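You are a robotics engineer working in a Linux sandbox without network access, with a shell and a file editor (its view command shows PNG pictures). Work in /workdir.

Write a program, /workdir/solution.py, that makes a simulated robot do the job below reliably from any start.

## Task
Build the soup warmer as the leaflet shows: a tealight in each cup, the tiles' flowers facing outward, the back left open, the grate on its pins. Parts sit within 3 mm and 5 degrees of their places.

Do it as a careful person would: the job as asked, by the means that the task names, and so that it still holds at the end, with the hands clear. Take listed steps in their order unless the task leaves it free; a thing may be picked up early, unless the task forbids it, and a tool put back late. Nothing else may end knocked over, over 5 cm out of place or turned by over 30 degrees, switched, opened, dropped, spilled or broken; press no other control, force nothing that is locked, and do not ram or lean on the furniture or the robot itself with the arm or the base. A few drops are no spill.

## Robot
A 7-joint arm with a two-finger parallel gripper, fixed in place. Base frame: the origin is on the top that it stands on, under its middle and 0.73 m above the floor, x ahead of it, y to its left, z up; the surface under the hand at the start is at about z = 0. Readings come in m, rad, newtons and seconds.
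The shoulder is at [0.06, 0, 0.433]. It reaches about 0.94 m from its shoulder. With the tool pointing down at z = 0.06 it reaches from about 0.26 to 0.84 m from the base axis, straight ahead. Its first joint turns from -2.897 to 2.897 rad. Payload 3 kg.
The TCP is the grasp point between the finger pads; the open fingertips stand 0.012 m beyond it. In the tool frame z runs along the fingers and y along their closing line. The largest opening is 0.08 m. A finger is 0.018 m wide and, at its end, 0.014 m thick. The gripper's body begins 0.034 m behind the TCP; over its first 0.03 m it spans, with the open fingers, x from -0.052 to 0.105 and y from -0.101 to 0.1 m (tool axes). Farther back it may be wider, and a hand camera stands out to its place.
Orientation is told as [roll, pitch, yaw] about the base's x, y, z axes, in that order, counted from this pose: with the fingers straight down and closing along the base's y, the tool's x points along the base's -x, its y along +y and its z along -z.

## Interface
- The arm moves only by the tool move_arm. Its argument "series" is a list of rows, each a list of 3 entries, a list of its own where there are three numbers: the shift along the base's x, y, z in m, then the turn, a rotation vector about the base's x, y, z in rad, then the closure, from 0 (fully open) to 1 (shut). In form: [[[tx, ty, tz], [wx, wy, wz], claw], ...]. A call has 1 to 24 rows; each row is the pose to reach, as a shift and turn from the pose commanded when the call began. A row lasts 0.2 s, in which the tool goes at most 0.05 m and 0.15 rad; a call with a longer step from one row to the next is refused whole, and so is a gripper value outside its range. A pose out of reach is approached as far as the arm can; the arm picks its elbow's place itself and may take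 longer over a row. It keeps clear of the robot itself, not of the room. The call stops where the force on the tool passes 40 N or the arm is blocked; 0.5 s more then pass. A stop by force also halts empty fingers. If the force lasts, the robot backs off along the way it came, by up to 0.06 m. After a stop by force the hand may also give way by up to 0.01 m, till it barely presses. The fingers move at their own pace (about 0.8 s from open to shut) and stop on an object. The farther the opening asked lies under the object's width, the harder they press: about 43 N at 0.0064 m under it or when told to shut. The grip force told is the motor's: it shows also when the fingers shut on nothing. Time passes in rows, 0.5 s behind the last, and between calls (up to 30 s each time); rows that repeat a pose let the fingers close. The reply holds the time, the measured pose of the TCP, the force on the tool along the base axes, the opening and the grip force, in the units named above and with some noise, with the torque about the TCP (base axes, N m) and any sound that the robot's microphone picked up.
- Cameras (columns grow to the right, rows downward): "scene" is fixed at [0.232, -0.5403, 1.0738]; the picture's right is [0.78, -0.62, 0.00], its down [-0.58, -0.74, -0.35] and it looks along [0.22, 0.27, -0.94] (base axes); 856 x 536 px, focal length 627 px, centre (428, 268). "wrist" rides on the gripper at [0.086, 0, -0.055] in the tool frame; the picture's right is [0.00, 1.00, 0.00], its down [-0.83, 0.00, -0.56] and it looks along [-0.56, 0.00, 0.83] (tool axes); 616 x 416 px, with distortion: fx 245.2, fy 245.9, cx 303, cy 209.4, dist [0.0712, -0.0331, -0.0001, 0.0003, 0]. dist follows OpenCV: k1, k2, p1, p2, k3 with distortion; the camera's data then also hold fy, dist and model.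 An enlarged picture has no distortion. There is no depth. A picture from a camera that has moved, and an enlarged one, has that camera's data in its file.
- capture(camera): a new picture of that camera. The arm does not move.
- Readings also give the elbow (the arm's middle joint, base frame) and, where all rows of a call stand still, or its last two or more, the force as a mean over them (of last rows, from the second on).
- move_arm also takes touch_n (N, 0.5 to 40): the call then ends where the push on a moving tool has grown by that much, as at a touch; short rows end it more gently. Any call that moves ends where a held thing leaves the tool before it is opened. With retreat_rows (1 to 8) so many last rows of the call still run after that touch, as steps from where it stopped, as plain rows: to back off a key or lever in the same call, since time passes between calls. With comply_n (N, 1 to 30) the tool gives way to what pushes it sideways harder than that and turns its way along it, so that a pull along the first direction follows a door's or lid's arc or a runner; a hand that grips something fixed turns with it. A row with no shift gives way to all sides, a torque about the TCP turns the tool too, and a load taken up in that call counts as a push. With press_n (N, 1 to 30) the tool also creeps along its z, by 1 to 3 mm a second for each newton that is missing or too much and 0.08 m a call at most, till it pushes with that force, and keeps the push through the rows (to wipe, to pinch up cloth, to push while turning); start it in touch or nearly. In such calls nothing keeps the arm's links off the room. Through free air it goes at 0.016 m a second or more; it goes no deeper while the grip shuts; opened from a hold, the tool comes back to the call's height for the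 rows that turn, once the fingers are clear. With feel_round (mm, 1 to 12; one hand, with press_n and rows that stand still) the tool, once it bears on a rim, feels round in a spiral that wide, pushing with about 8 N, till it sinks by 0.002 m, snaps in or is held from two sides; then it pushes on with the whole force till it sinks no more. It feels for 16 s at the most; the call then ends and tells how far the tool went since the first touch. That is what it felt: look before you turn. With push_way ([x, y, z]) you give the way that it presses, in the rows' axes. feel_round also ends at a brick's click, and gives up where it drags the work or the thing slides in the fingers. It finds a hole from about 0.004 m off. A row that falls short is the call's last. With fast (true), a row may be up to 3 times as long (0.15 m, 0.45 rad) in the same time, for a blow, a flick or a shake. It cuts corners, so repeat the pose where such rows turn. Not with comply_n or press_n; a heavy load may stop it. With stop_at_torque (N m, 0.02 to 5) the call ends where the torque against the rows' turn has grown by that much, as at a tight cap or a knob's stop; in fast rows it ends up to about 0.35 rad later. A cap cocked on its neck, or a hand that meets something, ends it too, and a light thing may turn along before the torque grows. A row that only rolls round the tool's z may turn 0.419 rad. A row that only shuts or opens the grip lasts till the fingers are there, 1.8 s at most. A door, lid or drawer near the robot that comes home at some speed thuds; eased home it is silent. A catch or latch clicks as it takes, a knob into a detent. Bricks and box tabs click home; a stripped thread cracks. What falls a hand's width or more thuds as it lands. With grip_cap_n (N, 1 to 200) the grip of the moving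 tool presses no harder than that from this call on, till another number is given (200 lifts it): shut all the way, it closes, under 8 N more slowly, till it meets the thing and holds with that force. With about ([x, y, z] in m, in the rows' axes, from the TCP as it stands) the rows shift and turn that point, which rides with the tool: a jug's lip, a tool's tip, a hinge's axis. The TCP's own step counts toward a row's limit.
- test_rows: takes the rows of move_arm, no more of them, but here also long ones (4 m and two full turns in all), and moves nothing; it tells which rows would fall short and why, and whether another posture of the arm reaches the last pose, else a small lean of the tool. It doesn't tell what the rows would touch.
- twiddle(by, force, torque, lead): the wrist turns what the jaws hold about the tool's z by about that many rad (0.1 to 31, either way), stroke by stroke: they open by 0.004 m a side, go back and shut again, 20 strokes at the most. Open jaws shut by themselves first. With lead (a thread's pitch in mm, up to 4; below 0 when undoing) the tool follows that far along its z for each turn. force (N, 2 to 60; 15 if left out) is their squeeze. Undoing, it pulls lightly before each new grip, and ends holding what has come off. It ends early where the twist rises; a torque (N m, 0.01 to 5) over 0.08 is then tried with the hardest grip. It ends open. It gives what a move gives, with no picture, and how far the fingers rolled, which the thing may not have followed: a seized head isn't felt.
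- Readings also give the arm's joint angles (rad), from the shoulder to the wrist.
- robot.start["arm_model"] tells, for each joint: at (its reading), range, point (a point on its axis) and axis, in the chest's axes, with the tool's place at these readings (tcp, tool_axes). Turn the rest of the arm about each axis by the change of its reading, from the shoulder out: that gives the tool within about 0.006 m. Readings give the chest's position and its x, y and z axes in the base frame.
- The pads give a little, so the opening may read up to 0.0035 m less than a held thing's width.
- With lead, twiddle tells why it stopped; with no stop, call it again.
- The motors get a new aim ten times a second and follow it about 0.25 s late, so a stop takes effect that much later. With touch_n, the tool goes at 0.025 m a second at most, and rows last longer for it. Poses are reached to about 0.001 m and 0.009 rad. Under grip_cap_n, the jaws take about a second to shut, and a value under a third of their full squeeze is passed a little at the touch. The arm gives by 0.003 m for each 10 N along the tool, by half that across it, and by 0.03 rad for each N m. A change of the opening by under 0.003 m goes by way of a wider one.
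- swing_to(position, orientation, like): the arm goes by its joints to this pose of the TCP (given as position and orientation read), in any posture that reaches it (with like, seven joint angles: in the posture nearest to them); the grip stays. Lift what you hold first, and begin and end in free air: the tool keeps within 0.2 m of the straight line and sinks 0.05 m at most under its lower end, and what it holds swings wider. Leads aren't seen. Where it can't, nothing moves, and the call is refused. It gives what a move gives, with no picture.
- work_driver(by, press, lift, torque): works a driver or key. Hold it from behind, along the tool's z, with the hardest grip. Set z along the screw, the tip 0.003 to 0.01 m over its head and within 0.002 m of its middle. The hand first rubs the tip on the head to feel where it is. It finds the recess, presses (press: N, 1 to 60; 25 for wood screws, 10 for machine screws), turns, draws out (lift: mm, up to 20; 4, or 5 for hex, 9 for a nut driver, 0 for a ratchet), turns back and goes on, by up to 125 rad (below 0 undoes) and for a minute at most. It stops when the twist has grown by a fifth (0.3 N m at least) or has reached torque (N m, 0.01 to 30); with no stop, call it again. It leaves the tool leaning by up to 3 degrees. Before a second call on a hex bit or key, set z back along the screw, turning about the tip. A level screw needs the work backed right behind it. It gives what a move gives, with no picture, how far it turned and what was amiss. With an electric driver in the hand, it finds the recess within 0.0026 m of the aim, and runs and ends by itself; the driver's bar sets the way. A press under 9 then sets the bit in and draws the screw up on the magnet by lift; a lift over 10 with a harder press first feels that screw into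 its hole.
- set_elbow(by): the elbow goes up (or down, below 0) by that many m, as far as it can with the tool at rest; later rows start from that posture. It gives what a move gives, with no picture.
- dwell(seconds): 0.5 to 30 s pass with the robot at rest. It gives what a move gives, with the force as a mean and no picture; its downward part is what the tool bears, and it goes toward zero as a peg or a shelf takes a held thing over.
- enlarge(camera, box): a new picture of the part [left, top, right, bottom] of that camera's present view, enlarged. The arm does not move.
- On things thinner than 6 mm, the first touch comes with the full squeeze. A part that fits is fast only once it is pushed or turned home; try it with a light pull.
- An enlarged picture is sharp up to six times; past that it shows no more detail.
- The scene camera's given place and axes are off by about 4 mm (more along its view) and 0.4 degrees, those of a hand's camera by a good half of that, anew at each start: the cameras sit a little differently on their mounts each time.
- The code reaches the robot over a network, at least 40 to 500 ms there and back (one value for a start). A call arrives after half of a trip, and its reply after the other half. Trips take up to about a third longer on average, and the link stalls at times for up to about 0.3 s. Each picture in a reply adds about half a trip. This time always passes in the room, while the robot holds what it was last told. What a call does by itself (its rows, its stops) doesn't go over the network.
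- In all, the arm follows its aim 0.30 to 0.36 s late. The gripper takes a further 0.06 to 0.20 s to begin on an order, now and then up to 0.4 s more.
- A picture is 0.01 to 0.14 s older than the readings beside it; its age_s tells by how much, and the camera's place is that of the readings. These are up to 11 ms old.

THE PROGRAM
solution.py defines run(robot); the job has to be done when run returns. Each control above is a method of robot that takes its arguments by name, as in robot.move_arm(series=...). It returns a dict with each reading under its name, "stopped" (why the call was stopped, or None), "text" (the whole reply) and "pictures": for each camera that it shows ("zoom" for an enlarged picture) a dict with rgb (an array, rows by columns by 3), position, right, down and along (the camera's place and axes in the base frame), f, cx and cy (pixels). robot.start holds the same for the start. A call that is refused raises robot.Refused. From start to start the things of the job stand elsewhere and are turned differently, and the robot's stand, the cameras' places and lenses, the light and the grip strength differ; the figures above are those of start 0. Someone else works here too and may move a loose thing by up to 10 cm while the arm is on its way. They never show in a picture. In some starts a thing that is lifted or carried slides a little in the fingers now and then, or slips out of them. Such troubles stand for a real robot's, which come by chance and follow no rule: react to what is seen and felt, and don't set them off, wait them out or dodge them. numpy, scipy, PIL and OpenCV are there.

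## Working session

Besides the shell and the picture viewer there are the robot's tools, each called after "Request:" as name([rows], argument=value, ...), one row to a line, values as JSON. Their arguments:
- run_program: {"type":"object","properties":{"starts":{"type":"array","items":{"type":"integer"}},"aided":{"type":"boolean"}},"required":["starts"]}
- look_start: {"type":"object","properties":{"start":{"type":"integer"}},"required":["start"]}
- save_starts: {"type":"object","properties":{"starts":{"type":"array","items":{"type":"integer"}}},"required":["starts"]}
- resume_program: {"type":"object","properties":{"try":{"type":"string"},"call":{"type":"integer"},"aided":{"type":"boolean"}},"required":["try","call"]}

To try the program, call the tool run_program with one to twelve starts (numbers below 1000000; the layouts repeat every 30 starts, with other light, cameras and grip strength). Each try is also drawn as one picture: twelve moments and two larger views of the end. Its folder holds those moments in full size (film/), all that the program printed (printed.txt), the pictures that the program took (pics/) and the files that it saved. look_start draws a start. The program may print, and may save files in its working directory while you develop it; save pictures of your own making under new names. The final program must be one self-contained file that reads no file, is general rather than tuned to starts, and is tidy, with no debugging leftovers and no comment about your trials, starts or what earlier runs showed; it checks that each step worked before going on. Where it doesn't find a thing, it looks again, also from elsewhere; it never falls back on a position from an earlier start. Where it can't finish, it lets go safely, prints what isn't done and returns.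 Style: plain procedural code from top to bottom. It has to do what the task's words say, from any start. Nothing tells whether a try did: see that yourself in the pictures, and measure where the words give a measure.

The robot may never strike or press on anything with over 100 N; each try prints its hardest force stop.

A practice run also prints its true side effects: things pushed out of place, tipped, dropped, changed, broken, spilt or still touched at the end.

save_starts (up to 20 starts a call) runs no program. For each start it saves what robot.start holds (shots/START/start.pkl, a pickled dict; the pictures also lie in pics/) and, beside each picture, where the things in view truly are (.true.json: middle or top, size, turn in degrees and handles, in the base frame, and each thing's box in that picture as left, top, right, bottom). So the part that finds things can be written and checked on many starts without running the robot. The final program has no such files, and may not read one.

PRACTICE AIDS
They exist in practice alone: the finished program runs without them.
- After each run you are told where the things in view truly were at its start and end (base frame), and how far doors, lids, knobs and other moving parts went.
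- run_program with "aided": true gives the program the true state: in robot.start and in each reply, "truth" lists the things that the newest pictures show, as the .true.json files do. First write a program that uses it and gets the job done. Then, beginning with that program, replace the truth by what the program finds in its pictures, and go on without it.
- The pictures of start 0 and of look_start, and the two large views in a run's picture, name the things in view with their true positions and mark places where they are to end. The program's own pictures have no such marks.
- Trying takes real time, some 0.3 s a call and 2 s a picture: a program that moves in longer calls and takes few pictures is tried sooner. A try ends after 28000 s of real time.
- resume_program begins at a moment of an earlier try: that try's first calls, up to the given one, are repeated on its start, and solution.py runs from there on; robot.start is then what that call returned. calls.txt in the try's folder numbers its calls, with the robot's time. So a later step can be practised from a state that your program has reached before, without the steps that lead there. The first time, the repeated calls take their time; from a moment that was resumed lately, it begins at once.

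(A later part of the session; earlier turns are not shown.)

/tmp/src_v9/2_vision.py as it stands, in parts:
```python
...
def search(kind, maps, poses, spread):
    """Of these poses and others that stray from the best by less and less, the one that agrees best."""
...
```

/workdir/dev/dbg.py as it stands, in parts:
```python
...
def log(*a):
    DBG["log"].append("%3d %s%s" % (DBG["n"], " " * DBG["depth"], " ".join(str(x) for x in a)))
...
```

Request:
run_program(starts=[190,201,233,220,212,227,214,211,228,229,234,210], aided=true)

```text
start 190: the program ran to its end; ended at 574 s after 284 calls; force stops 0; side effects: none; picture: runs/026_start190/film.png
truly, at the start (base frame, m): warmer base middle [0.339, -0.172, 0.011], turned -47.0 degrees; candle cup middle [0.604, -0.298, 0.017], turned -179.0 degrees; tealight middle [0.547, -0.219, 0.016], turned 130.0 degrees; candle cup middle [0.515, -0.417, 0.009], turned -76.0 degrees; tealight middle [0.7, -0.279, 0.016], turned -10.0 degrees; grooved post middle [0.601, -0.429, 0.037], turned -101.0 degrees; grooved post middle [0.781, -0.111, 0.037], turned 163.0 degrees; grooved post middle [0.31, 0.021, 0.045], turned 146.0 degrees; grooved post middle [0.266, -0.091, 0.01], turned 144.0 degrees; flowered tile middle [0.723, -0.232, 0.033], turned -46.0 degrees; flowered tile middle [0.756, -0.199, 0.033], turned -46.0 degrees; flowered tile middle [0.789, -0.167, 0.033], turned -46.0 degrees; pot grate middle [0.335, 0.176, 0.021], turned -43.0 degrees; parts board middle [0.697, -0.257, 0.011], turned -46.0 degrees
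truly, at the end (base frame, m): warmer base middle [0.339, -0.172, 0.011], turned -47.0 degrees; candle cup middle [0.358, -0.192, 0.026], turned 166.0 degrees; tealight middle [0.359, -0.193, 0.035], turned 115.0 degrees; candle cup middle [0.32, -0.151, 0.026], turned 167.0 degrees; tealight middle [0.32, -0.152, 0.035], turned 77.0 degrees; grooved post middle [0.336, -0.264, 0.048], turned -137.0 degrees; grooved post middle [0.342, -0.08, 0.048], turned -136.0 degrees; grooved post middle [0.247, -0.169, 0.048], turned 133.0 degrees; grooved post middle [0.431, -0.175, 0.048], turned 43.0 degrees; flowered tile middle [0.383, -0.22, 0.047], turned 43.0 degrees; flowered tile middle [0.292, -0.217, 0.047], turned -47.0 degrees; flowered tile middle [0.294, -0.124, 0.047], turned -137.0 degrees; pot grate middle [0.339, -0.171, 0.081], turned -47.0 degrees; parts board middle [0.297, 0.15, 0.011], turned -43.0 degrees; parts board middle [0.697, -0.257, 0.011], turned -46.0 degrees

start 201: the program ran to its end; ended at 560 s after 242 calls; force stops 0; side effects: none; picture: runs/026_start201/film.png
truly, at the start (base frame, m): warmer base middle [0.351, -0.099, 0.011], turned 47.0 degrees; candle cup middle [0.491, -0.299, 0.009], turned 41.0 degrees; tealight middle [0.576, -0.159, 0.016], turned -45.0 degrees; candle cup middle [0.583, -0.272, 0.017], turned -45.0 degrees; tealight middle [0.653, -0.289, 0.016], turned -51.0 degrees; grooved post middle [0.541, -0.231, 0.045], turned 147.0 degrees; grooved post middle [0.762, -0.306, 0.037], turned 10.0 degrees; grooved post middle [0.276, 0.088, 0.045], turned 114.0 degrees; grooved post middle [0.312, 0.025, 0.037], turned -4.0 degrees; flowered tile middle [0.676, -0.179, 0.033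], turned -45.0 degrees; flowered tile middle [0.709, -0.147, 0.033], turned -45.0 degrees; flowered tile middle [0.741, -0.114, 0.033], turned -45.0 degrees; pot grate middle [0.298, 0.209, 0.021], turned -43.0 degrees; leaflet middle [0.519, 0.295, 0.133], turned -45.0 degrees; parts board middle [0.26, 0.182, 0.011], turned -43.0 degrees
truly, at the end (base frame, m): warmer base middle [0.351, -0.099, 0.011], turned 47.0 degrees; candle cup middle [0.37, -0.078, 0.026], turned 109.0 degrees; tealight middle [0.369, -0.078, 0.035], turned -56.0 degrees; candle cup middle [0.331, -0.119, 0.026], turned -14.0 degrees; tealight middle [0.332, -0.119, 0.035], turned -74.0 degrees; grooved post middle [0.259, -0.101, 0.048], turned 137.0 degrees; grooved post middle [0.443, -0.096, 0.048], turned 47.0 degrees; grooved post middle [0.348, -0.007, 0.048], turned 47.0 degrees; grooved post middle [0.353, -0.191, 0.048], turned -43.0 degrees; flowered tile middle [0.398, -0.144, 0.047], turned 47.0 degrees; flowered tile middle [0.305, -0.146, 0.047], turned -44.0 degrees; flowered tile middle [0.395, -0.051, 0.047], turned 137.0 degrees; pot grate middle [0.351, -0.099, 0.081], turned -133.0 degrees; parts board middle [0.26, 0.182, 0.011], turned -43.0 degrees; parts board middle [0.651, -0.205, 0.011], turned -45.0 degrees

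start 233: the program ran to its end; ended at 539 s after 250 calls; force stops 0; side effects: none; picture: runs/026_start233/film.png
truly, at the start (base frame, m): warmer base middle [0.334, -0.198, 0.011], turned -6.0 degrees; candle cup middle [0.535, -0.29, 0.017], turned -47.0 degrees; tealight middle [0.59, -0.238, 0.016], turned -47.0 degrees; candle cup middle [0.487, -0.449, 0.009], turned 6.0 degrees; tealight middle [0.646, -0.362, 0.016], turned -10.0 degrees; grooved post middle [0.631, -0.456, 0.045], turned 172.0 degrees; grooved post middle [0.572, -0.367, 0.045], turned 160.0 degrees; grooved post middle [0.21, -0.083, 0.037], turned 9.0 degrees; grooved post middle [0.255, -0.051, 0.045], turned -109.0 degrees; flowered tile middle [0.689, -0.262, 0.033], turned -47.0 degrees; flowered tile middle [0.722, -0.231, 0.033], turned -47.0 degrees; flowered tile middle [0.756, -0.199, 0.033], turned -47.0 degrees; pot grate middle [0.301, 0.138, 0.021], turned -45.0 degrees
truly, at the end (base frame, m): warmer base middle [0.334, -0.198, 0.011], turned -6.0 degrees; candle cup middle [0.362, -0.201, 0.026], turned -53.0 degrees; tealight middle [0.362, -0.201, 0.035], turned -57.0 degrees; candle cup middle [0.306, -0.195, 0.026], turned -15.0 degrees; tealight middle [0.306, -0.195, 0.035], turned -92.0 degrees; grooved post middle [0.393, -0.268, 0.048], turned 174.0 degrees; grooved post middle [0.405, -0.139, 0.048], turned 175.0 degrees; grooved post middle [0.275, -0.126, 0.048], turned -6.0 degrees; grooved post middle [0.262, -0.256, 0.048], turned 175.0 degrees; flowered tile middle [0.327, -0.262, 0.047], turned -6.0 degrees; flowered tile middle [0.399, -0.204, 0.047], turned 84.0 degrees; flowered tile middle [0.269, -0.19, 0.047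], turned -96.0 degrees; pot grate middle [0.333, -0.197, 0.081], turned 174.0 degrees; parts board middle [0.262, 0.113, 0.011], turned -45.0 degrees; parts board middle [0.662, -0.287, 0.011], turned -47.0 degrees

start 220: the program ran to its end; ended at 538 s after 272 calls; force stops 0; side effects: none; picture: runs/026_start220/film.png
truly, at the start (base frame, m): warmer base middle [0.339, -0.172, 0.011], turned -47.0 degrees; candle cup middle [0.604, -0.298, 0.017], turned -179.0 degrees; tealight middle [0.547, -0.219, 0.016], turned 130.0 degrees; candle cup middle [0.515, -0.417, 0.009], turned -76.0 degrees; tealight middle [0.7, -0.279, 0.016], turned -10.0 degrees; grooved post middle [0.601, -0.429, 0.037], turned -101.0 degrees; grooved post middle [0.781, -0.111, 0.037], turned 163.0 degrees; grooved post middle [0.31, 0.021, 0.045], turned 146.0 degrees; grooved post middle [0.266, -0.091, 0.01], turned 144.0 degrees; flowered tile middle [0.723, -0.232, 0.033], turned -46.0 degrees; flowered tile middle [0.756, -0.199, 0.033], turned -46.0 degrees; flowered tile middle [0.789, -0.167, 0.033], turned -46.0 degrees; pot grate middle [0.335, 0.176, 0.021], turned -43.0 degrees; parts board middle [0.697, -0.257, 0.011], turned -46.0 degrees; parts board middle [0.297, 0.15, 0.011], turned -43.0 degrees; leaflet middle [0.531, 0.277, 0.133], turned -45.0 degrees
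truly, at the end (base frame, m): warmer base middle [0.339, -0.172, 0.011], turned -47.0 degrees; candle cup middle [0.358, -0.192, 0.026], turned -177.0 degrees; tealight middle [0.358, -0.192, 0.035], turned 115.0 degrees; candle cup middle [0.32, -0.151, 0.026], turned 25.0 degrees; tealight middle [0.319, -0.15, 0.035], turned 69.0 degrees; grooved post middle [0.336, -0.263, 0.048], turned -138.0 degrees; grooved post middle [0.342, -0.08, 0.048], turned -137.0 degrees; grooved post middle [0.247, -0.169, 0.048], turned 133.0 degrees; grooved post middle [0.431, -0.175, 0.048], turned 43.0 degrees; flowered tile middle [0.384, -0.219, 0.047], turned 43.0 degrees; flowered tile middle [0.291, -0.216, 0.047], turned -47.0 degrees; flowered tile middle [0.295, -0.124, 0.047], turned -137.0 degrees; pot grate middle [0.339, -0.172, 0.081], turned -47.0 degrees; parts board middle [0.297, 0.15, 0.011], turned -43.0 degrees; parts board middle [0.697, -0.257, 0.011], turned -46.0 degrees

start 212: the program ran to its end; ended at 534 s after 249 calls; force stops 0; side effects: none; picture: runs/026_start212/film.png
truly, at the start (base frame, m): warmer base middle [0.346, -0.127, 0.011], turned -71.0 degrees; candle cup middle [0.422, -0.286, 0.009], turned -44.0 degrees; tealight middle [0.576, -0.159, 0.016], turned -45.0 degrees; candle cup middle [0.583, -0.272, 0.017], turned -45.0 degrees; tealight middle [0.636, -0.219, 0.016], turned -45.0 degrees; grooved post middle [0.768, -0.233, 0.045], turned -140.0 degrees; grooved post middle [0.52, -0.364, 0.037], turned 90.0 degrees; grooved post middle [0.242, 0.033, 0.045], turned 138.0 degrees; grooved post middle [0.204, -0.045, 0.037], turned -148.0 degrees; flowered tile middle [0.676, -0.179,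 0.033], turned -45.0 degrees; flowered tile middle [0.709, -0.147, 0.033], turned -45.0 degrees; flowered tile middle [0.741, -0.114, 0.033], turned -45.0 degrees; pot grate middle [0.29, 0.215, 0.021], turned -48.0 degrees; leaflet middle [0.496, 0.313, 0.133], turned -45.0 degrees; parts board middle [0.25, 0.192, 0.011], turned -48.0 degrees
truly, at the end (base frame, m): warmer base middle [0.346, -0.127, 0.011], turned -71.0 degrees; candle cup middle [0.354, -0.153, 0.026], turned -36.0 degrees; tealight middle [0.338, -0.101, 0.035], turned 44.0 degrees; candle cup middle [0.338, -0.1, 0.026], turned -18.0 degrees; tealight middle [0.354, -0.153, 0.035], turned 37.0 degrees; grooved post middle [0.388, -0.044, 0.048], turned -71.0 degrees; grooved post middle [0.429, -0.168, 0.048], turned 109.0 degrees; grooved post middle [0.306, -0.209, 0.048], turned 109.0 degrees; grooved post middle [0.264, -0.085, 0.048], turned -71.0 degrees; flowered tile middle [0.368, -0.189, 0.047], turned 19.0 degrees; flowered tile middle [0.326, -0.065, 0.047], turned -162.0 degrees; pot grate middle [0.346, -0.127, 0.081], turned -71.0 degrees; parts board middle [0.652, -0.203, 0.011], turned -45.0 degrees; parts board middle [0.25, 0.192, 0.011], turned -48.0 degrees

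start 227: the program ran to its end; ended at 638 s after 310 calls; force stops 0; side effects: none; picture: runs/026_start227/film.png
truly, at the start (base frame, m): warmer base middle [0.38, 0.3, 0.011], turned 0.0 degrees; candle cup middle [0.539, 0.088, 0.009], turned -120.0 degrees; tealight middle [0.444, 0.161, 0.008], turned 83.0 degrees; candle cup middle [0.646, 0.16, 0.014], turned 119.0 degrees; tealight middle [0.682, 0.283, 0.016], turned -23.0 degrees; grooved post middle [0.816, 0.152, 0.037], turned -178.0 degrees; grooved post middle [0.688, 0.481, 0.037], turned 132.0 degrees; grooved post middle [0.171, 0.12, 0.01], turned 167.0 degrees; grooved post middle [0.268, 0.146, 0.037], turned 69.0 degrees; flowered tile middle [0.655, 0.351, 0.033], turned 0.0 degrees; flowered tile middle [0.655, 0.397, 0.033], turned 0.0 degrees; flowered tile middle [0.655, 0.443, 0.033], turned 0.0 degrees; pot grate middle [0.085, 0.355, 0.021], turned -2.0 degrees
truly, at the end (base frame, m): warmer base middle [0.38, 0.3, 0.011], turned 0.0 degrees; candle cup middle [0.408, 0.3, 0.026], turned -92.0 degrees; tealight middle [0.408, 0.301, 0.035], turned 99.0 degrees; candle cup middle [0.352, 0.3, 0.026], turned -164.0 degrees; tealight middle [0.353, 0.3, 0.035], turned -9.0 degrees; grooved post middle [0.445, 0.235, 0.048], turned 180.0 degrees; grooved post middle [0.315, 0.235, 0.048], turned -90.0 degrees; grooved post middle [0.445, 0.365, 0.048], turned 90.0 degrees; grooved post middle [0.315, 0.365, 0.048], turned 90.0 degrees; flowered tile middle [0.445, 0.301, 0.047], turned 90.0 degrees; flowered tile middle [0.315, 0.301, 0.047], turned -90.0 degrees; flowered tile middle [0.379, 0.235, 0.047], turned 0.0 degrees; pot grate middle [0.38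, 0.301, 0.081], turned 0.0 degrees; leaflet middle [0.18, 0.572, 0.133], turned 0.0 degrees; parts board middle [0.655, 0.315, 0.011], turned 0.0 degrees; parts board middle [0.074, 0.311, 0.011], turned -2.0 degrees

start 214: the program ran to its end; ended at 466 s after 231 calls; force stops 0; side effects: none; picture: runs/026_start214/film.png
truly, at the start (base frame, m): warmer base middle [0.481, -0.057, 0.011], turned -45.0 degrees; candle cup middle [0.574, -0.274, 0.017], turned -67.0 degrees; tealight middle [0.439, -0.184, 0.008], turned -57.0 degrees; candle cup middle [0.428, -0.353, 0.009], turned 22.0 degrees; tealight middle [0.676, -0.238, 0.016], turned -152.0 degrees; grooved post middle [0.75, -0.422, 0.037], turned 20.0 degrees; grooved post middle [0.57, -0.38, 0.01], turned -145.0 degrees; grooved post middle [0.345, -0.008, 0.045], turned -116.0 degrees; grooved post middle [0.279, -0.114, 0.037], turned 97.0 degrees; flowered tile middle [0.711, -0.215, 0.033], turned -45.0 degrees; flowered tile middle [0.744, -0.182, 0.033], turned -45.0 degrees; flowered tile middle [0.776, -0.15, 0.033], turned -45.0 degrees; pot grate middle [0.343, 0.165, 0.021], turned -43.0 degrees; leaflet middle [0.532, 0.277, 0.133], turned -45.0 degrees; parts board middle [0.305, 0.139, 0.011], turned -43.0 degrees
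truly, at the end (base frame, m): warmer base middle [0.481, -0.057, 0.011], turned -45.0 degrees; candle cup middle [0.461, -0.037, 0.026], turned -42.0 degrees; tealight middle [0.501, -0.077, 0.035], turned -49.0 degrees; candle cup middle [0.5, -0.077, 0.026], turned 49.0 degrees; tealight middle [0.461, -0.037, 0.035], turned -85.0 degrees; grooved post middle [0.573, -0.057, 0.048], turned 44.0 degrees; grooved post middle [0.481, -0.148, 0.048], turned 135.0 degrees; grooved post middle [0.388, -0.057, 0.048], turned -135.0 degrees; grooved post middle [0.481, 0.035, 0.048], turned 135.0 degrees; flowered tile middle [0.527, -0.102, 0.047], turned 45.0 degrees; flowered tile middle [0.435, -0.103, 0.047], turned -45.0 degrees; flowered tile middle [0.435, -0.01, 0.047], turned -135.0 degrees; pot grate middle [0.481, -0.057, 0.081], turned -45.0 degrees; parts board middle [0.305, 0.139, 0.011], turned -43.0 degrees; leaflet middle [0.532, 0.277, 0.133], turned -45.0 degrees; parts board middle [0.686, -0.241, 0.011], turned -45.0 degrees

start 211: the program ran to its end; ended at 466 s after 246 calls; force stops 0; side effects: none; picture: runs/026_start211/film.png
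truly, at the start (base frame, m): warmer base middle [0.552, -0.127, 0.011], turned -45.0 degrees; candle cup middle [0.478, -0.406, 0.009], turned -40.0 degrees; tealight middle [0.674, -0.256, 0.016], turned -46.0 degrees; candle cup middle [0.614, -0.496, 0.009], turned 23.0 degrees; tealight middle [0.755, -0.323, 0.016], turned -10.0 degrees; grooved post middle [0.52, -0.289, 0.01], turned 82.0 degrees; grooved post middle [0.603, -0.354, 0.045], turned 81.0 degrees; grooved post middle [0.384, -0.04, 0.045], turned 41.0 degrees; grooved post middle [0.441, -0.179, 0.037], turned 143.0 degrees; flowered tile middle [0.773, -0.279, 0.033], turned -46.0 degrees; flowered tile middle [0.806, -0.247, 0.033], turned -46.0 degrees; flowered tile middle [0.84, -0.215, 0.033], turned -46.0 degrees; pot grate middle [0.407, 0.103, 0.021], turned -45.0 degrees
truly, at the end (base frame, m): warmer base middle [0.552, -0.127, 0.011], turned -45.0 degrees; candle cup middle [0.532, -0.108, 0.026], turned -5.0 degrees; tealight middle [0.571, -0.147, 0.035], turned -39.0 degrees; candle cup middle [0.571, -0.147, 0.026], turned 43.0 degrees; tealight middle [0.533, -0.108, 0.035], turned 56.0 degrees; grooved post middle [0.552, -0.035, 0.048], turned 44.0 degrees; grooved post middle [0.644, -0.127, 0.048], turned 135.0 degrees; grooved post middle [0.459, -0.127, 0.048], turned 45.0 degrees; grooved post middle [0.552, -0.219, 0.048], turned 135.0 degrees; flowered tile middle [0.506, -0.174, 0.047], turned -45.0 degrees; flowered tile middle [0.598, -0.173, 0.047], turned 45.0 degrees; flowered tile middle [0.505, -0.082, 0.047], turned -135.0 degrees; pot grate middle [0.552, -0.128, 0.081], turned -45.0 degrees; leaflet middle [0.615, 0.193, 0.133], turned -45.0 degrees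; parts board middle [0.747, -0.303, 0.011], turned -46.0 degrees; parts board middle [0.368, 0.078, 0.011], turned -45.0 degrees

start 228: the program ran to its end; ended at 509 s after 262 calls; force stops 2, the hardest at 40 N; side effects: none; picture: runs/026_start228/film.png
truly, at the start (base frame, m): warmer base middle [0.481, -0.056, 0.011], turned -45.0 degrees; candle cup middle [0.428, -0.222, 0.009], turned -75.0 degrees; tealight middle [0.612, -0.194, 0.016], turned -45.0 degrees; candle cup middle [0.573, -0.381, 0.009], turned 11.0 degrees; tealight middle [0.637, -0.331, 0.016], turned -13.0 degrees; grooved post middle [0.627, -0.453, 0.037], turned 110.0 degrees; grooved post middle [0.741, -0.442, 0.037], turned 79.0 degrees; grooved post middle [0.344, -0.024, 0.01], turned -90.0 degrees; grooved post middle [0.315, -0.099, 0.037], turned -119.0 degrees; flowered tile middle [0.711, -0.215, 0.033], turned -45.0 degrees; flowered tile middle [0.744, -0.182, 0.033], turned -45.0 degrees; flowered tile middle [0.776, -0.15, 0.033], turned -45.0 degrees; pot grate middle [0.314, 0.193, 0.021], turned -42.0 degrees
truly, at the end (base frame, m): warmer base middle [0.481, -0.056, 0.011], turned -45.0 degrees; candle cup middle [0.502, -0.076, 0.026], turned -57.0 degrees; tealight middle [0.501, -0.076, 0.035], turned -40.0 degrees; candle cup middle [0.461, -0.036, 0.026], turned 48.0 degrees; tealight middle [0.46, -0.036, 0.035], turned 15.0 degrees; grooved post middle [0.573, -0.056, 0.048], turned 135.0 degrees; grooved post middle [0.481, 0.036, 0.048], turned 135.0 degrees; grooved post middle [0.481, -0.149, 0.048], turned 135.0 degrees; grooved post middle [0.389, -0.056, 0.048], turned -135.0 degrees; flowered tile middle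 [0.528, -0.102, 0.047], turned 45.0 degrees; flowered tile middle [0.434, -0.102, 0.047], turned -45.0 degrees; flowered tile middle [0.435, -0.01, 0.047], turned -135.0 degrees; pot grate middle [0.481, -0.057, 0.081], turned -45.0 degrees; leaflet middle [0.547, 0.268, 0.133], turned -45.0 degrees; parts board middle [0.685, -0.242, 0.011], turned -45.0 degrees; parts board middle [0.276, 0.167, 0.011], turned -42.0 degrees

start 229: the program ran to its end; ended at 557 s after 278 calls; force stops 0; side effects: none; picture: runs/026_start229/film.png
truly, at the start (base frame, m): warmer base middle [0.38, 0.3, 0.011], turned 0.0 degrees; candle cup middle [0.569, 0.13, 0.009], turned 149.0 degrees; tealight middle [0.57, 0.295, 0.016], turned 0.0 degrees; candle cup middle [0.714, 0.121, 0.009], turned 78.0 degrees; tealight middle [0.679, 0.291, 0.016], turned -178.0 degrees; grooved post middle [0.841, 0.225, 0.037], turned -60.0 degrees; grooved post middle [0.826, 0.317, 0.037], turned 162.0 degrees; grooved post middle [0.287, 0.155, 0.01], turned -104.0 degrees; grooved post middle [0.337, 0.127, 0.037], turned -100.0 degrees; flowered tile middle [0.655, 0.351, 0.033], turned 0.0 degrees; flowered tile middle [0.655, 0.397, 0.033], turned 0.0 degrees; flowered tile middle [0.655, 0.443, 0.033], turned 0.0 degrees; pot grate middle [0.115, 0.36, 0.021], turned 0.0 degrees; leaflet middle [0.18, 0.572, 0.133], turned 0.0 degrees; parts board middle [0.105, 0.315, 0.011], turned 0.0 degrees
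truly, at the end (base frame, m): warmer base middle [0.38, 0.3, 0.011], turned 0.0 degrees; candle cup middle [0.408, 0.3, 0.026], turned 176.0 degrees; tealight middle [0.408, 0.3, 0.035], turned 14.0 degrees; candle cup middle [0.352, 0.299, 0.026], turned 120.0 degrees; tealight middle [0.351, 0.299, 0.035], turned -142.0 degrees; grooved post middle [0.315, 0.365, 0.048], turned 0.0 degrees; grooved post middle [0.315, 0.235, 0.048], turned 90.0 degrees; grooved post middle [0.445, 0.235, 0.048], turned 0.0 degrees; grooved post middle [0.445, 0.365, 0.048], turned -90.0 degrees; flowered tile middle [0.445, 0.299, 0.047], turned 90.0 degrees; flowered tile middle [0.315, 0.3, 0.047], turned -90.0 degrees; flowered tile middle [0.38, 0.234, 0.047], turned 0.0 degrees; pot grate middle [0.379, 0.301, 0.081], turned 0.0 degrees; parts board middle [0.105, 0.315, 0.011], turned 0.0 degrees; leaflet middle [0.18, 0.572, 0.133], turned 0.0 degrees; parts board middle [0.655, 0.313, 0.011], turned 0.0 degrees

start 234: the program ran to its end; ended at 558 s after 280 calls; force stops 0; side effects: none; picture: runs/026_start234/film.png
truly, at the start (base frame, m): warmer base middle [0.38, 0.3, 0.011], turned 0.0 degrees; candle cup middle [0.432, 0.09, 0.009], turned -26.0 degrees; tealight middle [0.578, 0.294, 0.016], turned 1.0 degrees; candle cup middle [0.664, 0.161, 0.014], turned -41.0 degrees; tealight middle [0.684, 0.306, 0.016], turned 26.0 degrees; grooved post middle [0.587, 0.138, 0.037], turned 17.0 degrees; grooved post middle [0.837, 0.303, 0.037], turned 153.0 degrees; grooved post middle [0.008, 0.355, 0.045], turned 141.0 degrees; grooved post middle [0.186, 0.123, 0.01], turned 122.0 degrees; flowered tile middle [0.662, 0.352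, 0.033], turned 1.0 degrees; flowered tile middle [0.661, 0.398, 0.033], turned 1.0 degrees; flowered tile middle [0.66, 0.444, 0.033], turned 1.0 degrees; pot grate middle [0.115, 0.36, 0.021], turned 0.0 degrees; leaflet middle [0.164, 0.57, 0.133], turned 0.0 degrees; parts board middle [0.105, 0.315, 0.011], turned 0.0 degrees
truly, at the end (base frame, m): warmer base middle [0.379, 0.299, 0.011], turned 0.0 degrees; candle cup middle [0.407, 0.3, 0.026], turned -2.0 degrees; tealight middle [0.407, 0.3, 0.035], turned 9.0 degrees; candle cup middle [0.351, 0.299, 0.026], turned 30.0 degrees; tealight middle [0.352, 0.298, 0.035], turned 69.0 degrees; grooved post middle [0.315, 0.365, 0.048], turned 90.0 degrees; grooved post middle [0.314, 0.235, 0.048], turned 90.0 degrees; grooved post middle [0.445, 0.365, 0.048], turned 90.0 degrees; grooved post middle [0.444, 0.235, 0.048], turned 90.0 degrees; flowered tile middle [0.445, 0.301, 0.047], turned 90.0 degrees; flowered tile middle [0.314, 0.301, 0.047], turned -90.0 degrees; flowered tile middle [0.379, 0.235, 0.047], turned 0.0 degrees; pot grate middle [0.379, 0.3, 0.081], turned 0.0 degrees; parts board middle [0.105, 0.315, 0.011], turned 0.0 degrees; parts board middle [0.663, 0.315, 0.011], turned 1.0 degrees; leaflet middle [0.164, 0.57, 0.133], turned 0.0 degrees

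start 210: the program ran to its end; ended at 559 s after 281 calls; force stops 0; side effects: none; picture: runs/026_start210/film.png
truly, at the start (base frame, m): warmer base middle [0.477, -0.13, 0.011], turned -45.0 degrees; candle cup middle [0.602, -0.354, 0.017], turned -176.0 degrees; tealight middle [0.612, -0.265, 0.016], turned -45.0 degrees; candle cup middle [0.633, -0.51, 0.009], turned 130.0 degrees; tealight middle [0.708, -0.355, 0.016], turned 165.0 degrees; grooved post middle [0.469, -0.279, 0.01], turned -172.0 degrees; grooved post middle [0.559, -0.451, 0.037], turned -88.0 degrees; grooved post middle [0.228, -0.088, 0.037], turned 88.0 degrees; grooved post middle [0.29, -0.13, 0.037], turned -95.0 degrees; flowered tile middle [0.711, -0.285, 0.033], turned -45.0 degrees; flowered tile middle [0.744, -0.253, 0.033], turned -45.0 degrees; flowered tile middle [0.776, -0.22, 0.033], turned -45.0 degrees; pot grate middle [0.336, 0.103, 0.021], turned -45.0 degrees; leaflet middle [0.518, 0.222, 0.133], turned -45.0 degrees; parts board middle [0.298, 0.078, 0.011], turned -45.0 degrees
truly, at the end (base frame, m): warmer base middle [0.477, -0.13, 0.011], turned -45.0 degrees; candle cup middle [0.498, -0.149, 0.026], turned -163.0 degrees; tealight middle [0.458, -0.111, 0.035], turned -35.0 degrees; candle cup middle [0.458, -0.111, 0.026], turned -131.0 degrees; tealight middle [0.498, -0.149, 0.035], turned 172.0 degrees; grooved post middle [0.478, -0.222, 0.048], turned -135.0 degrees; grooved post middle [0.477, -0.038, 0.048], turned -44.0 degrees; grooved post middle [0.385, -0.131, 0.048], turned 44.0 degrees; grooved post middle [0.57, -0.13, 0.048], turned -44.0 degrees; flowered tile middle [0.432, -0.176, 0.047],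 turned -45.0 degrees; flowered tile middle [0.524, -0.177, 0.047], turned 45.0 degrees; flowered tile middle [0.432, -0.084, 0.047], turned -135.0 degrees; pot grate middle [0.478, -0.13, 0.081], turned -45.0 degrees; parts board middle [0.298, 0.078, 0.011], turned -45.0 degrees; parts board middle [0.686, -0.311, 0.011], turned -45.0 degrees; leaflet middle [0.518, 0.222, 0.133], turned -45.0 degrees
```

```bash
cd /workdir; ls runs/026_start212; cp -r src /tmp/src_v10; for r in runs/026_*; do echo "== $r"; grep -E 'LOSE|INSERT|SET_DOWN|SPOT|SLIDE|REFUSED|failed|Trace|left the tool|POSTURE|its limit|out of reach|heard' $r/log.txt | sed 's/stops so far: [0-9]*, the hardest at 40 N//' | cut -c1-190 | head -14; done
```

```text
calls.txt
dbg.pkl
film
film.png
log.txt
pics
printed.txt
solution.py
== runs/026_start190
 29   LOSE cup (514.6 -416.7 9.0 y-2.8 t0.1)
104 CHOOSE post cost 8.7 part (266.5 -91.0 10.0 y-126.2 t90.0) hand (264.0 -88.9 34.7 y-40.0 t24.0) -> (214.5 -138.4 34.7 y-40.0 t24.0) SLIDE t207 [-0.62  0.25  0.07  2.84 -0.06  0.25 -3.08]
113 LOSE post (217.9 -140.9 10.0 y-126.1 t90.0)
117 CHOOSE post cost 10.6 part (231.8 -124.4 10.0 y-129.5 t90.0) hand (232.3 -124.9 15.4 y140.5 t6.0) -> (535.5 -42.6 15.4 y49.9 t6.0) SPOT t246 [-0.56 -0.05  0.17  2.87 -0.28  0.63 -3.43]
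124 SET_DOWN
126   REFUSED swing_to {'position': [0.5350102521975214, -0.043177219819039214, 0.13074117096567578], 'orientation': [-6.106226635438361e-16, -0.1047197551196597, 0.871696817256773], 'like':
127   REFUSED swing_to {'position': [0.4545126493824994, -0.10639682736876943, 0.12370407616688314], 'orientation': [-0.13320635878252374, 0.0970198698435123, 1.6678222650133896], 'like': [-
249  REFUSED swing_to {'position': [0.2988876786823933, -0.1342920885454889, 0.20777729752547083], 'orientation': [-0.04792781238605842, 0.2296777194670414, 0.7530959454438853], 'like': [0.8
251  REFUSED swing_to {'position': [0.2988876786823933, -0.1342920885454889, 0.20777729752547083], 'orientation': [-0.04792781238605842, 0.2296777194670414, 0.7530959454438853], 'like': [0.8
252  REFUSED swing_to {'position': [0.5023462324759864, -0.17295425098926853, 0.17486809710905918], 'orientation': [-0.3425704346272629, 0.3373573091639055, 1.2891584426391296], 'like': [0.6
== runs/026_start201
 96   LOSE post (541.3 -230.4 49.4 y18.1 t0.1)
222  LOSE tile (397.8 -143.6 47.0 y46.6 t0.0)
== runs/026_start210
 94 CHOOSE post cost 6.8 part (469.6 -279.3 10.0 y143.5 t90.0) hand (479.5 -286.6 19.9 y-36.5 t10.0) -> (383.1 -394.2 19.8 y-84.9 t10.0) SPOT t179 [-0.55  0.46  0.19  2.44  0.03  0.33 -2.24]
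101 SET_DOWN
103   MOVE {} z121.4 F [0.1, 0.4, 0.3] T [-0.02, 0.02, 0.01] gap 0.0116 heard: thud
104   MOVE {} z119.4 F [-0.5, 0.4, -0.9] T [-0.02, -0.09, 0.01] gap 0.0 stopped in row 3: the held thing left the tool
104  TRAVEL failed (383.1 -394.4 49.0 y-84.9 t10.0) (383.3 -395.7 119.4 y-84.7 t10.2)
104 LOSE post (382.1 -383.3 110.3 y95.3 t90.2)
119  MOVE {} z158.2 F [-0.1, 0.4, -2.2] T [0.05, 0.04, 0.05] gap 0.0 heard: thud / stopped: the held thing left the tool
121 LOSE post (477.9 -220.0 97.3 y135.2 t0.2)
126 CHOOSE post cost 7.7 part (453.8 -407.6 10.3 y13.2 t90.0) hand (465.5 -404.8 20.3 y13.2 t0.0) -> (379.0 -372.0 20.0 y94.8 t0.0) SPOT t247 [-0.73  0.22  0.18  2.66  0.2   0.18 -0.87]
132 SET_DOWN
== runs/026_start211
225  LOSE grate (406.6 102.6 20.6 y135.0 t0.2)
== runs/026_start212
144 CHOOSE post cost 29.1 part (204.2 -45.2 36.5 y31.9 t0.1) hand (211.8 -40.5 52.9 y31.9 t64.1) -> (422.4 -356.3 52.9 y-44.5 t64.0) SPOT t303 [-0.1   0.36 -0.35  2.58 -0.51  0.84 -0.33]
150 SET_DOWN
== runs/026_start214
== runs/026_start220
 92 CHOOSE post cost 7.9 part (267.2 -90.2 10.8 y-126.1 t90.0) hand (262.1 -91.0 34.9 y-170.0 t17.0) -> (217.1 -91.0 34.9 y-170.0 t17.0) SLIDE t175 [-0.54  0.27  0.01  2.75  0.02  0.47  0.01
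101 LOSE post (223.1 -90.2 10.1 y-126.1 t89.9)
105 CHOOSE post cost 10.7 part (243.5 -89.7 10.0 y-127.1 t90.0) hand (244.1 -90.1 15.4 y142.9 t6.0) -> (535.5 -40.6 15.4 y50.2 t6.0) SPOT t211 [-0.69 -0.08 -0.1   2.9   0.2   0.64 -2.92]
112 SET_DOWN
114   REFUSED swing_to {'position': [0.5354522702875604, -0.04065737114247575, 0.13102523388297377], 'orientation': [-9.43689570931383e-16, -0.10471975511965881, 0.8761294925614169], 'like':
115   REFUSED swing_to {'position': [0.45565176836245547, -0.07437277776862727, 0.12397424439408111], 'orientation': [-0.13011649377704604, 0.08505877018975072, 1.6880012380644516], 'like': 
237  REFUSED swing_to {'position': [0.29918399554291625, -0.1337553037374653, 0.2085959914060028], 'orientation': [-0.048929441840188825, 0.2295396215333727, 0.7532695309171424], 'like': [0.
239  REFUSED swing_to {'position': [0.29918399554291625, -0.1337553037374653, 0.2085959914060028], 'orientation': [-0.048929441840188825, 0.2295396215333727, 0.7532695309171424], 'like': [0.
240  REFUSED swing_to {'position': [0.5029074118785353, -0.171108730952933, 0.1760229960290276], 'orientation': [-0.34436082202935314, 0.33272433982831484, 1.289559682635936], 'like': [0.620
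== runs/026_start227
138 CHOOSE post cost 6.6 part (170.3 120.1 10.0 y-102.9 t90.0) hand (174.2 120.1 34.5 y0.0 t52.0) -> (241.8 102.0 34.5 y-0.0 t52.0) SLIDE t259 [ 1.12  0.43 -0.11  2.35 -0.2   0.66 -0.38]
146 LOSE post (239.5 103.3 11.2 y-102.7 t90.1)
152 CHOOSE post cost 9.3 part (238.0 102.7 10.1 y-103.0 t90.1) hand (241.7 101.9 17.5 y-13.0 t33.0) -> (560.5 43.1 17.5 y-49.7 t33.0) SPOT t293 [ 0.21 -0.04  0.04  2.84  0.23  0.65 -2.92]
159 SET_DOWN
260 INSERT False gap 3.4
265 SET_DOWN
== runs/026_start228
 57 MOVE {} z34.6 F [-1.3, 1.0, 1.2] T [0.04, -0.03, 0.08] gap 0.0551  / stopped in row 1: the force on the tool passed its limit at 40 N (the readings are from after the stop)
 89 INSERT False gap 36.6
 97 CHOOSE post cost 2.1 part (344.1 -24.0 10.0 y-40.7 t90.0) hand (339.3 -25.7 34.2 y20.0 t17.0) -> (388.8 23.8 34.2 y20.0 t17.0) SLIDE t174 [-0.18  0.43  0.    2.53 -0.02  0.18  0.1 ]
104 MOVE {'press_n': 5, 'push_way': [0, 0, -1]} z34.5 F [0.5, -1.1, -0.4] T [0.03, -0.02, -0.04] gap 0.0028  / stopped in row 13: the force on the tool passed its limit at 40 N (the readings
105 LOSE post (373.6 7.0 10.2 y-40.5 t89.9)
109 CHOOSE post cost 2.6 part (368.1 0.4 10.0 y-42.7 t90.0) hand (364.7 -5.5 33.5 y60.0 t10.0) -> (414.2 44.0 33.5 y60.0 t10.0) SLIDE t204 [-0.38  0.1   0.13  2.8   0.72  0.46 -2.61]
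117 LOSE post (417.7 50.4 10.0 y-42.4 t90.0)
== runs/026_start229
 89 CHOOSE post cost 9.0 part (286.5 154.2 10.0 y-13.8 t90.0) hand (298.2 151.3 20.0 y166.2 t0.0) -> (548.8 38.2 20.0 y40.3 t0.0) SPOT t168 [ 0.91  0.41 -0.09  2.62  0.02  0.12  1.33]
 97 SET_DOWN
 98   MOVE {} z130.7 F [1.1, 0.7, 0.0] T [0.02, -0.01, 0.0] gap 0.0 stopped in row 5: the held thing left the tool
 99   MOVE {} z130.6 F [0.4, 0.6, 0.0] T [-0.01, 0.0, -0.02] gap 0.0 stopped: the held thing left the tool
 99   POSTURE [ 0.89  0.41 -0.52  2.61 -2.27 -0.27 -0.21] [ 0.08  0.45 -0.    2.4  -0.    0.29 -0.63]
100   MOVE {} z129.6 F [-0.1, 0.8, 0.0] T [-0.04, 0.0, -0.01] gap 0.0 out of reach, approached as far as the arm can: row 17 (row 17: joint 5, 6, 7 at its end (1 is at the shoulder); short b
100  TRAVEL failed (548.5 37.9 49.9 y40.3 t0.0) (518.1 50.5 129.6 y54.5 t0.7)
100 LOSE post (525.5 60.7 119.8 y-125.5 t90.4)
101 MOVE {} z142.0 F [0.0, 0.6, -0.2] T [0.01, 0.01, -0.01] gap 0.031 out of reach, approached as far as the arm can: row 6 (row 6: joint 5, 6, 7 at its end (1 is at the shoulder); short by 
102 MOVE {} z148.7 F [0.1, 0.0, 0.1] T [0.02, -0.01, 0.0] gap 0.031 out of reach, approached as far as the arm can: row 5 (row 5: joint 5, 6, 7 at its end (1 is at the shoulder); short by 0.
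120 CHOOSE post cost 8.0 part (309.3 171.1 10.3 y-8.2 t89.9) hand (309.5 172.5 16.5 y81.8 t11.9) -> (558.9 44.9 16.1 y-49.7 t12.0) SPOT t229 [ 0.36  0.11  0.01  1.94 -0.23  1.31 -0.74]
127 SET_DOWN
== runs/026_start233
212 INSERT False gap 3.7
218  REFUSED swing_to {'position': [0.26812031704028677, -0.19379299029909777, 0.1564636412821562], 'orientation': [-0.001701242512255785, -0.1897226781080381, -1.6722435887859248], 'like': 
220  REFUSED swing_to {'position': [0.26812031704028677, -0.19379299029909777, 0.1564636412821562], 'orientation': [-0.001701242512255785, -0.1897226781080381, -1.6722435887859248], 'like': 
== runs/026_start234
 47   LOSE cup (664.9 161.8 12.3 y0.8 t0.1)
107 CHOOSE post cost 6.0 part (186.5 123.3 10.3 y-148.4 t90.0) hand (187.3 123.3 35.3 y-0.0 t40.0) -> (257.3 123.3 35.3 y-0.0 t40.0) SLIDE t210 [ 0.68  0.39  0.08  2.62 -0.07  0.12 -1.82]
116 LOSE post (256.8 123.9 10.5 y-148.1 t90.0)
120 CHOOSE post cost 11.1 part (247.7 123.6 10.0 y-147.9 t90.0) hand (259.6 131.0 20.0 y-147.9 t0.0) -> (574.0 8.2 20.0 y-179.1 t0.0) SPOT t245 [ 0.41  0.05 -0.01  2.72  0.14  0.7  -2.98]
126 SET_DOWN
128   REFUSED swing_to {'position': [0.5731894384075393, 0.00820847651744594, 0.2679999861717223], 'orientation': [-2.220446049250313e-16, 0.0, -3.1257876471736328], 'like': [0.0158543791127
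129   REFUSED swing_to {'position': [0.50603153250332, 0.10426498595740336, 0.18320740567779875], 'orientation': [0.2989556932694126, 0.23033359009820553, -2.8633822897741394], 'like': [0.30
```

```bash
cd /workdir && python - <<'E'
import pickle,numpy as np,glob
np.set_printoptions(precision=2,suppress=True,linewidth=200)
for f in sorted(glob.glob('runs/0[12]*/dbg.pkl')):
    D=pickle.load(open(f,'rb')); M=D.get('moves') or []
    for i,(n,k,r) in enumerate(M):
        if r['stopped'] and 'limit' in r['text']:
            print(f[5:18],n,{a:b for a,b in k.items() if a not in('series','like','position','orientation')}, str(r['stopped'])[:30])
            for m in M[i-1:i+1]:
                q=m[2]; print('     ',m[0],np.array(q['position'])*1000,np.array(q['orientation'])*57.3,q['force'],q['finger_gap'],q['grip_force'],'t',q['t'], m[1].get('series',[0])[0] if m[0]==n else '')
E
grep -B8 -A14 '^260 ' runs/026_start227/log.txt | cut -c1-170; grep -A8 '^222 ' runs/026_start201/log.txt | cut -c1-250 | head -12
```

```text
012_start49/d 124 {} stopped in row 4: the force on
      122 [301.6 151.5 100. ] [  0.52  42.12 -12.89] [0.1, 0.4, 0.1] 0.0315 0.0 t 245.7 
      124 [303.6 152.8  57.4] [ -0.8   42.57 -13.58] [-0.7, -0.1, 2.3] 0.0315 0.1 t 247.8 [[0.0014746115214202549, -0.000284762830542018, -0.028265398757361213], [-0.0028660395454470707, -0.0002714598453803328, 0.0012119124213728714], 0.6125]
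012_start49/d 330 {'press_n': 5, 'push_way': [0, 0, -1]} stopped in row 3: the force on
      329 [559.9  24.3  21.3] [  0.11  -0.17 140.1 ] [0.2, -0.1, 0.6] 0.0001 29.5 t 759.9 
      330 [560.6  28.2  21.2] [  0.11  -0.11 140.1 ] [-0.7, 0.4, 0.0] 0.0014 0.2 t 761.1 [[0.0, 0.003571428571428569, 0.0], [0.0, 0.0, 0.0], 1.0]
012_start49/d 445 {'press_n': 5, 'push_way': [0, 0, -1]} stopped in row 3: the force on
      444 [556.2  31.4  21.4] [ 0.4   0.11 90.3 ] [-0.1, -0.2, 0.7] 0.0 0.0 t 1214.6 
      445 [558.3  30.3  21.4] [ 0.4   0.11 90.3 ] [0.7, -0.4, 0.3] 0.0 0.1 t 1215.7 [[0.003449735093889572, -0.0009243537325090041, 0.0], [0.0, 0.0, 0.0], 1.0]
012_start49/d 454 {'press_n': 5, 'push_way': [0, 0, -1]} stopped in row 3: the force on
      453 [555.9  32.   21.3] [ 0.23  0.   89.79] [-0.7, -0.7, 0.6] 0.0 0.0 t 1250.2 
      454 [558.8  31.5  21.4] [ 0.23  0.   89.79] [0.3, -0.3, 1.2] 0.0 0.0 t 1251.2 [[0.003449735093889572, -0.0009243537325090041, 0.0], [0.0, 0.0, 0.0], 1.0]
012_start49/d 463 {'press_n': 5, 'push_way': [0, 0, -1]} stopped in row 5: the force on
      462 [556.3  33.2  21.2] [-0.11  0.4  90.3 ] [-0.4, 0.7, 0.3] 0.0 0.1 t 1284.5 
      463 [564.7  37.8  21.4] [ 0.   0.4 90.3] [-0.1, -0.6, 1.0] 0.0 0.0 t 1285.9 [[0.0030929478706587243, 0.0017857142857142863, 0.0], [0.0, 0.0, 0.0], 1.0]
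012_start49/d 527 {'press_n': 5, 'push_way': [0, 0, -1]} stopped in row 4: the force on
      526 [548.   28.2  21.3] [ 0.23 -0.11 90.02] [-0.5, 0.5, 0.3] 0.0001 0.0 t 1509.5 
      527 [554.5  30.6  21.3] [ 0.23  0.   90.02] [-0.2, 0.2, 0.7] 0.0001 0.1 t 1510.9 [[0.0030929478706587243, 0.0017857142857142863, 0.0], [0.0, 0.0, 0.0], 1.0]
012_start54/d 115 {'press_n': 5, 'push_way': [0, 0, -1]} stopped in row 3: the force on
      114 [246.6 104.4  34.9] [  -0.23  -23.72 -150.01] [-0.4, -0.1, -0.1] 0.0001 26.1 t 229.8 
      115 [251.8 106.1  34.9] [  -0.23  -23.61 -150.01] [-0.3, -0.6, 0.7] 0.0001 26.2 t 231.0 [[0.003756378213346373, 0.0010065185087320266, 0.0], [0.0, 0.0, 0.0], 1.0]
013_start70/d 236 {'press_n': 5, 'push_way': [0, 0, -1]} stopped in row 6: the force on
      235 [221.8 -91.8  35. ] [ 0.11 31.8  10.37] [0.1, 0.3, 0.3] 0.0 26.5 t 718.8 
      236 [ 214.6 -103.2   35.2] [ 0.23 31.8  10.49] [0.9, -0.4, 2.3] 0.0 0.1 t 720.7 [[-0.0017857142857142794, -0.0030929478706587105, 0.0], [0.0, 0.0, 0.0], 1.0]
013_start70/d 273 {'press_n': 5, 'push_way': [0, 0, -1]} stopped in row 7: the force on
      272 [228.8 -84.4  35.2] [ 0.4  31.92  8.71] [-0.5, 0.0, 0.5] 0.0 26.5 t 888.4 
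      273 [218.2 -95.9  35.2] [ 0.34 31.8   8.59] [0.2, 0.2, -0.6] 0.0051 0.1 t 890.3 [[-0.00252538136138053, -0.00252538136138053, 0.0], [0.0, 0.0, 0.0], 1.0]
016_start100/ 362 {'press_n': 5, 'push_way': [0, 0, -1]} stopped in row 5: the force on
      361 [ 213.8 -223.5   33.5] [  -0.17   10.08 -110.02] [-0.2, -0.2, 1.0] 0.0 30.6 t 1200.0 
      362 [ 219.1 -229.9   33.6] [  -0.29    9.97 -110.13] [0.0, -0.6, 0.1] 0.0 0.1 t 1201.5 [[0.0027498597046143602, -0.0027498597046143602, 0.0], [0.0, 0.0, 0.0], 1.0]
016_start100/ 405 {'press_n': 5, 'push_way': [0, 0, -1]} stopped in row 3: the force on
      404 [ 273.4 -302.5   33.6] [   0.11  -10.03 -120.04] [0.8, -0.1, -0.1] 0.0001 31.4 t 1355.2 
      405 [ 275.5 -303.6   33.6] [   0.    -10.03 -120.04] [0.1, -0.6, 0.2] 0.0002 0.1 t 1356.3 [[0.0027498597046143325, -0.0027498597046143325, 0.0], [0.0, 0.0, 0.0], 1.0]
016_start78/d 45 {} stopped in row 1: the force on
      44 [462.  -36.   35.2] [ 0.17  0.4  29.85] [-0.5, 0.2, 4.1] 0.0439 22.2 t 97.4 
      45 [461.6 -35.9  34.7] [ 0.17  0.4  29.85] [0.5, 0.5, -0.2] 0.055 0.1 t 98.3 [[0.0, 0.0, 0.0], [0.0, 0.0, 0.0], 0.3075]
018_start95/d 376 {'press_n': 5, 'push_way': [0, 0, -1]} stopped in row 7: the force on
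      375 [ 430.1 -337.5   16.3] [ -0.11   0.4  -79.99] [-0.4, -0.7, 0.5] 0.0002 27.1 t 979.3 
      376 [ 416.4 -352.    16.8] [  0.     0.92 -80.39] [0.1, 0.9, 0.2] 0.0002 0.0 t 981.2 [[-0.0027498597046143325, -0.0027498597046143325, 0.0], [0.0, 0.0, 0.0], 1.0]
021_start160/ 101 {'press_n': 5, 'push_way': [0, 0, -1]} stopped in row 19: the force o
      100 [262.8 -88.5  34.4] [ -0.11  23.84 -40.22] [0.9, -0.5, 0.1] 0.0 25.4 t 219.4 
      101 [ 217.3 -135.9   34.1] [  0.11  23.66 -40.11] [-0.2, -0.5, 0.5] 0.0 0.1 t 223.9 [[-0.0027498597046143325, -0.0027498597046143464, 0.0], [0.0, 0.0, 0.0], 1.0]
021_start161/ 38 {} stopped in row 1: the force on
      37 [408.  299.7  35.2] [-0.23  0.   74.83] [0.3, -0.3, 2.8] 0.0439 28.3 t 74.3 
      38 [407.8 299.8  34.3] [-0.11  0.   75.12] [-0.7, 0.2, 0.5] 0.0552 0.4 t 75.2 [[0.0, 0.0, 0.0], [0.0, 0.0, 0.0], 0.3075]
022_start209/ 39 {} stopped in row 1: the force on
      38 [430.3 -76.4  35. ] [ 0.    0.52 44.92] [-1.5, 0.2, 2.8] 0.0442 28.7 t 91.8 
      39 [430.4 -76.5  34.5] [ 0.    0.52 44.92] [-0.2, -0.4, 2.3] 0.0551 0.2 t 93.1 [[0.0, 0.0, 0.0], [0.0, 0.0, 0.0], 0.3075]
026_start228/ 57 {} stopped in row 1: the force on
      56 [461.  -35.6  35.2] [ -0.17   0.4  -60.39] [-0.8, 0.1, 2.6] 0.0443 37.7 t 109.7 
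      57 [461.  -35.1  34.6] [ -0.17   0.4  -60.39] [-1.3, 1.0, 1.2] 0.0551 0.1 t 110.7 [[0.0, 0.0, 0.0], [0.0, 0.0, 0.0], 0.3075]
026_start228/ 104 {'press_n': 5, 'push_way': [0, 0, -1]} stopped in row 13: the force o
      103 [338.4 -25.6  34.2] [ 0.29 16.27 20.28] [-0.2, 0.6, 0.6] 0.0001 29.3 t 191.1 
      104 [368.7   5.   34.5] [ 0.17 16.27 20.17] [0.5, -1.1, -0.4] 0.0028 0.1 t 194.2 [[0.0027498597046143325, 0.00274985970461435, 0.0], [0.0, 0.0, 0.0], 1.0]
250 PICK_UP True gap 3.4
253  fit#129 base 0.94 [-0.16 0.02 -0.00 | 0.0 0.0 -0.0] E(-0.1 0.4 -0.0 y0 t0)
254 HOLD#130 tile True 1.00 [ 0.18  0.29 -0.17] [-0.03 -0.03 -0.04] E(0.3 0.5 -0.5 y0 t0)
255  lower f6 left 0.0 off [ 0.22 -0.12] 0.3
256  HOLD#131 tile True 0.98 [-0.05  0.02  0.16] [ 0.05 -0.03  0.02] E(0.8 0.8 0.2 y0 t0)
258   MOVE {'touch_n': 12} z86.7 F [-0.7, 0.8, 0.9] T [0.0, 0.01, 0.01] gap 0.0034 stopped in row 2: touch
258  lower f12 left 27.6 off [0.92 1.92] 0.2
259  MOVE {'press_n': 12, 'feel_round': 3, 'push_way': [0, 0, -1]} z86.6 F [1.2, -3.3, 8.5] T [0.02, -0.12, -0.02] gap 0.0034 mean force: [0.35, 0.29, 7.53] / the tool we
260  HOLD#132 tile True 0.85 [-5.24  0.04  4.71] [-0.04 18.63 -0.04] E(0.0 2.2 0.2 y1 t32)
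260 INSERT False gap 3.4
264  fit#133 base 1.00 [0.35 0.28 0.00 | 0.0 0.0 -0.0] E(0.2 0.7 -0.0 y-0 t0)
265 HOLD#134 tile True 0.92 [ 1.26 -0.04  4.48] [0.   0.33 0.07] E(0.7 3.9 5.2 y-0 t31)
265 SET_DOWN
269  HOLD#135 tile True 0.92 [-0.26  0.02 -1.57] [ 0.12  2.87 -0.04] E(0.9 1.1 4.6 y0 t13)
270   MOVE {'touch_n': 4} z48.9 F [0.5, 0.4, 0.1] T [0.08, -0.02, 0.02] gap 0.0034 stopped in row 11: touch
270  lower f4 left 28.3 off [0.15 0.02] 0.4
271 CHOOSE tile cost 22.3 part (558.1 46.1 25.4 y-114.6 t0.4) hand (558.8 47.3 43.0 y65.4 t11.7) -> (315.2 302.1 64.6 y90.0 t12.0)  t562 [-0.67  0.65  0.64  2.43  0.08  0
276    fit#136 tile 0.95 [0.70 0.31 -0.42 | 0.1 0.2 0.2] E(0.1 0.3 -0.1 y1 t0)
278    fit#137 tile 0.96 [-0.03 -0.04 -0.15 | 0.1 0.2 -0.1] E(0.1 0.4 0.1 y1 t0)
279  lower f6 left 0.5 off [-0.37 -0.56] 0.5
280 PICK_UP True gap 3.5
283  fit#138 base 0.98 [-0.31 -0.21 -0.00 | 0.0 0.0 -0.0] E(-0.1 0.4 -0.0 y-0 t0)
284 HOLD#139 tile True 1.00 [-0.25  0.3  -0.93] [-0.05  0.31 -0.05] E(0.0 0.2 -0.7 y-0 t0)
285  lower f6 left 0.2 off [ 0.47 -0.24] 0.4
222  LOSE tile (397.8 -143.6 47.0 y46.6 t0.0)
222 INSPECT [220, 222] po 1.60 c0.71 d0.9 | po 1.51 c0.68 d0.4 | po 1.77 c0.82 d0.6 | cu 0.96 c0.16 d1.0 | cu 1.01 c0.16 d0.4 | ti 1.49 c0.67 d0.9 2.2/-4.8 | ti 1.78 c0.83 d3.1 4.3/-6.1 | te 1.93 c0.95 d0.6 | te 1.96 c0.96 d0.5 | po 1.78 c0.83 d0.4
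222  LOOK_AROUND [ 397.83 -143.59]
226 DISCOVER tile [224, 226] ['(397.8 -143.6 47.0 y46.6 t0.0)E(-0.2 0.4 0.0 y-0 t0)'] doubts []
226 CHOOSE grate cost 20.6 part (298.2 208.7 20.4 y136.8 t0.0) hand (299.8 210.4 29.6 y46.8 t19.0) -> (352.3 -100.5 89.8 y-43.4 t19.0)  t523 [-0.5   0.04  0.16  2.93  0.74  0.09 -1.28]
228    fit#153 grate 0.87 [0.36 0.69 0.11 | -0.1 -0.0 0.1] E(-0.5 -0.6 -0.5 y-0 t0)
230    fit#154 grate 0.85 [0.06 -0.14 0.08 | -0.0 -0.1 -0.0] E(-0.4 -0.4 -0.4 y-0 t0)
231  lower f6 left 0.4 off [ 0.28 -0.14] 0.2
232 PICK_UP True gap 7.8
235  fit#155 base 0.00 [0.00 0.00 0.00 | 0.0 0.0 0.0] E(-0.4 0.1 0.0 y-0 t0)
235  fit#156 tealight 1.00 [-0.17 0.68 -0.00 | -0.0 -0.0 -0.0] E(0.3 -0.2 0.0 y0 t0)
```

```bash
cd /workdir && python - <<'E'
import glob,re,collections
S=collections.defaultdict(lambda:[0,0,[]])
for f in sorted(glob.glob('runs/0[12]*/log.txt')):
    if int(f[5:8])<12 or int(f[5:8]) in (17,18,19,20,23,24,25): continue
    L=open(f).read().split('\n'); kind=None
    for i,l in enumerate(L):
        m=re.search(r'CHOOSE (\w+) cost \S+ part \(.*? t([\d.]+)\)',l)
        if m: kind=m.group(1); lying=float(m.group(2))>30
        m=re.search(r'PICK_UP True gap ([\d.]+)',l)
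        if m:
            key=(kind,lying,round(float(m.group(1))/8)*8 if kind=='post' else 0); S[key][0]+=1
            for x in L[i+1:]:
                if 'CHOOSE' in x: break
                if 'left the tool' in x: S[key][1]+=1; S[key][2].append(f[5:17]); break
for k,v in sorted(S.items()): print(k,v[0],v[1],v[2] if k[2]>24 or k[1] else '')
E
```

```text
('cup', False, 0) 115 1 
('grate', False, 0) 51 1 
('post', False, 16) 190 2 
('post', False, 24) 7 0 
('post', True, 16) 29 3 ['026_start210', '026_start210', '026_start229']
('post', True, 72) 11 1 ['013_start84/']
('tealight', False, 0) 112 0 
('tile', False, 0) 198 2 
('tile', True, 0) 20 1 ['013_start77/']
```

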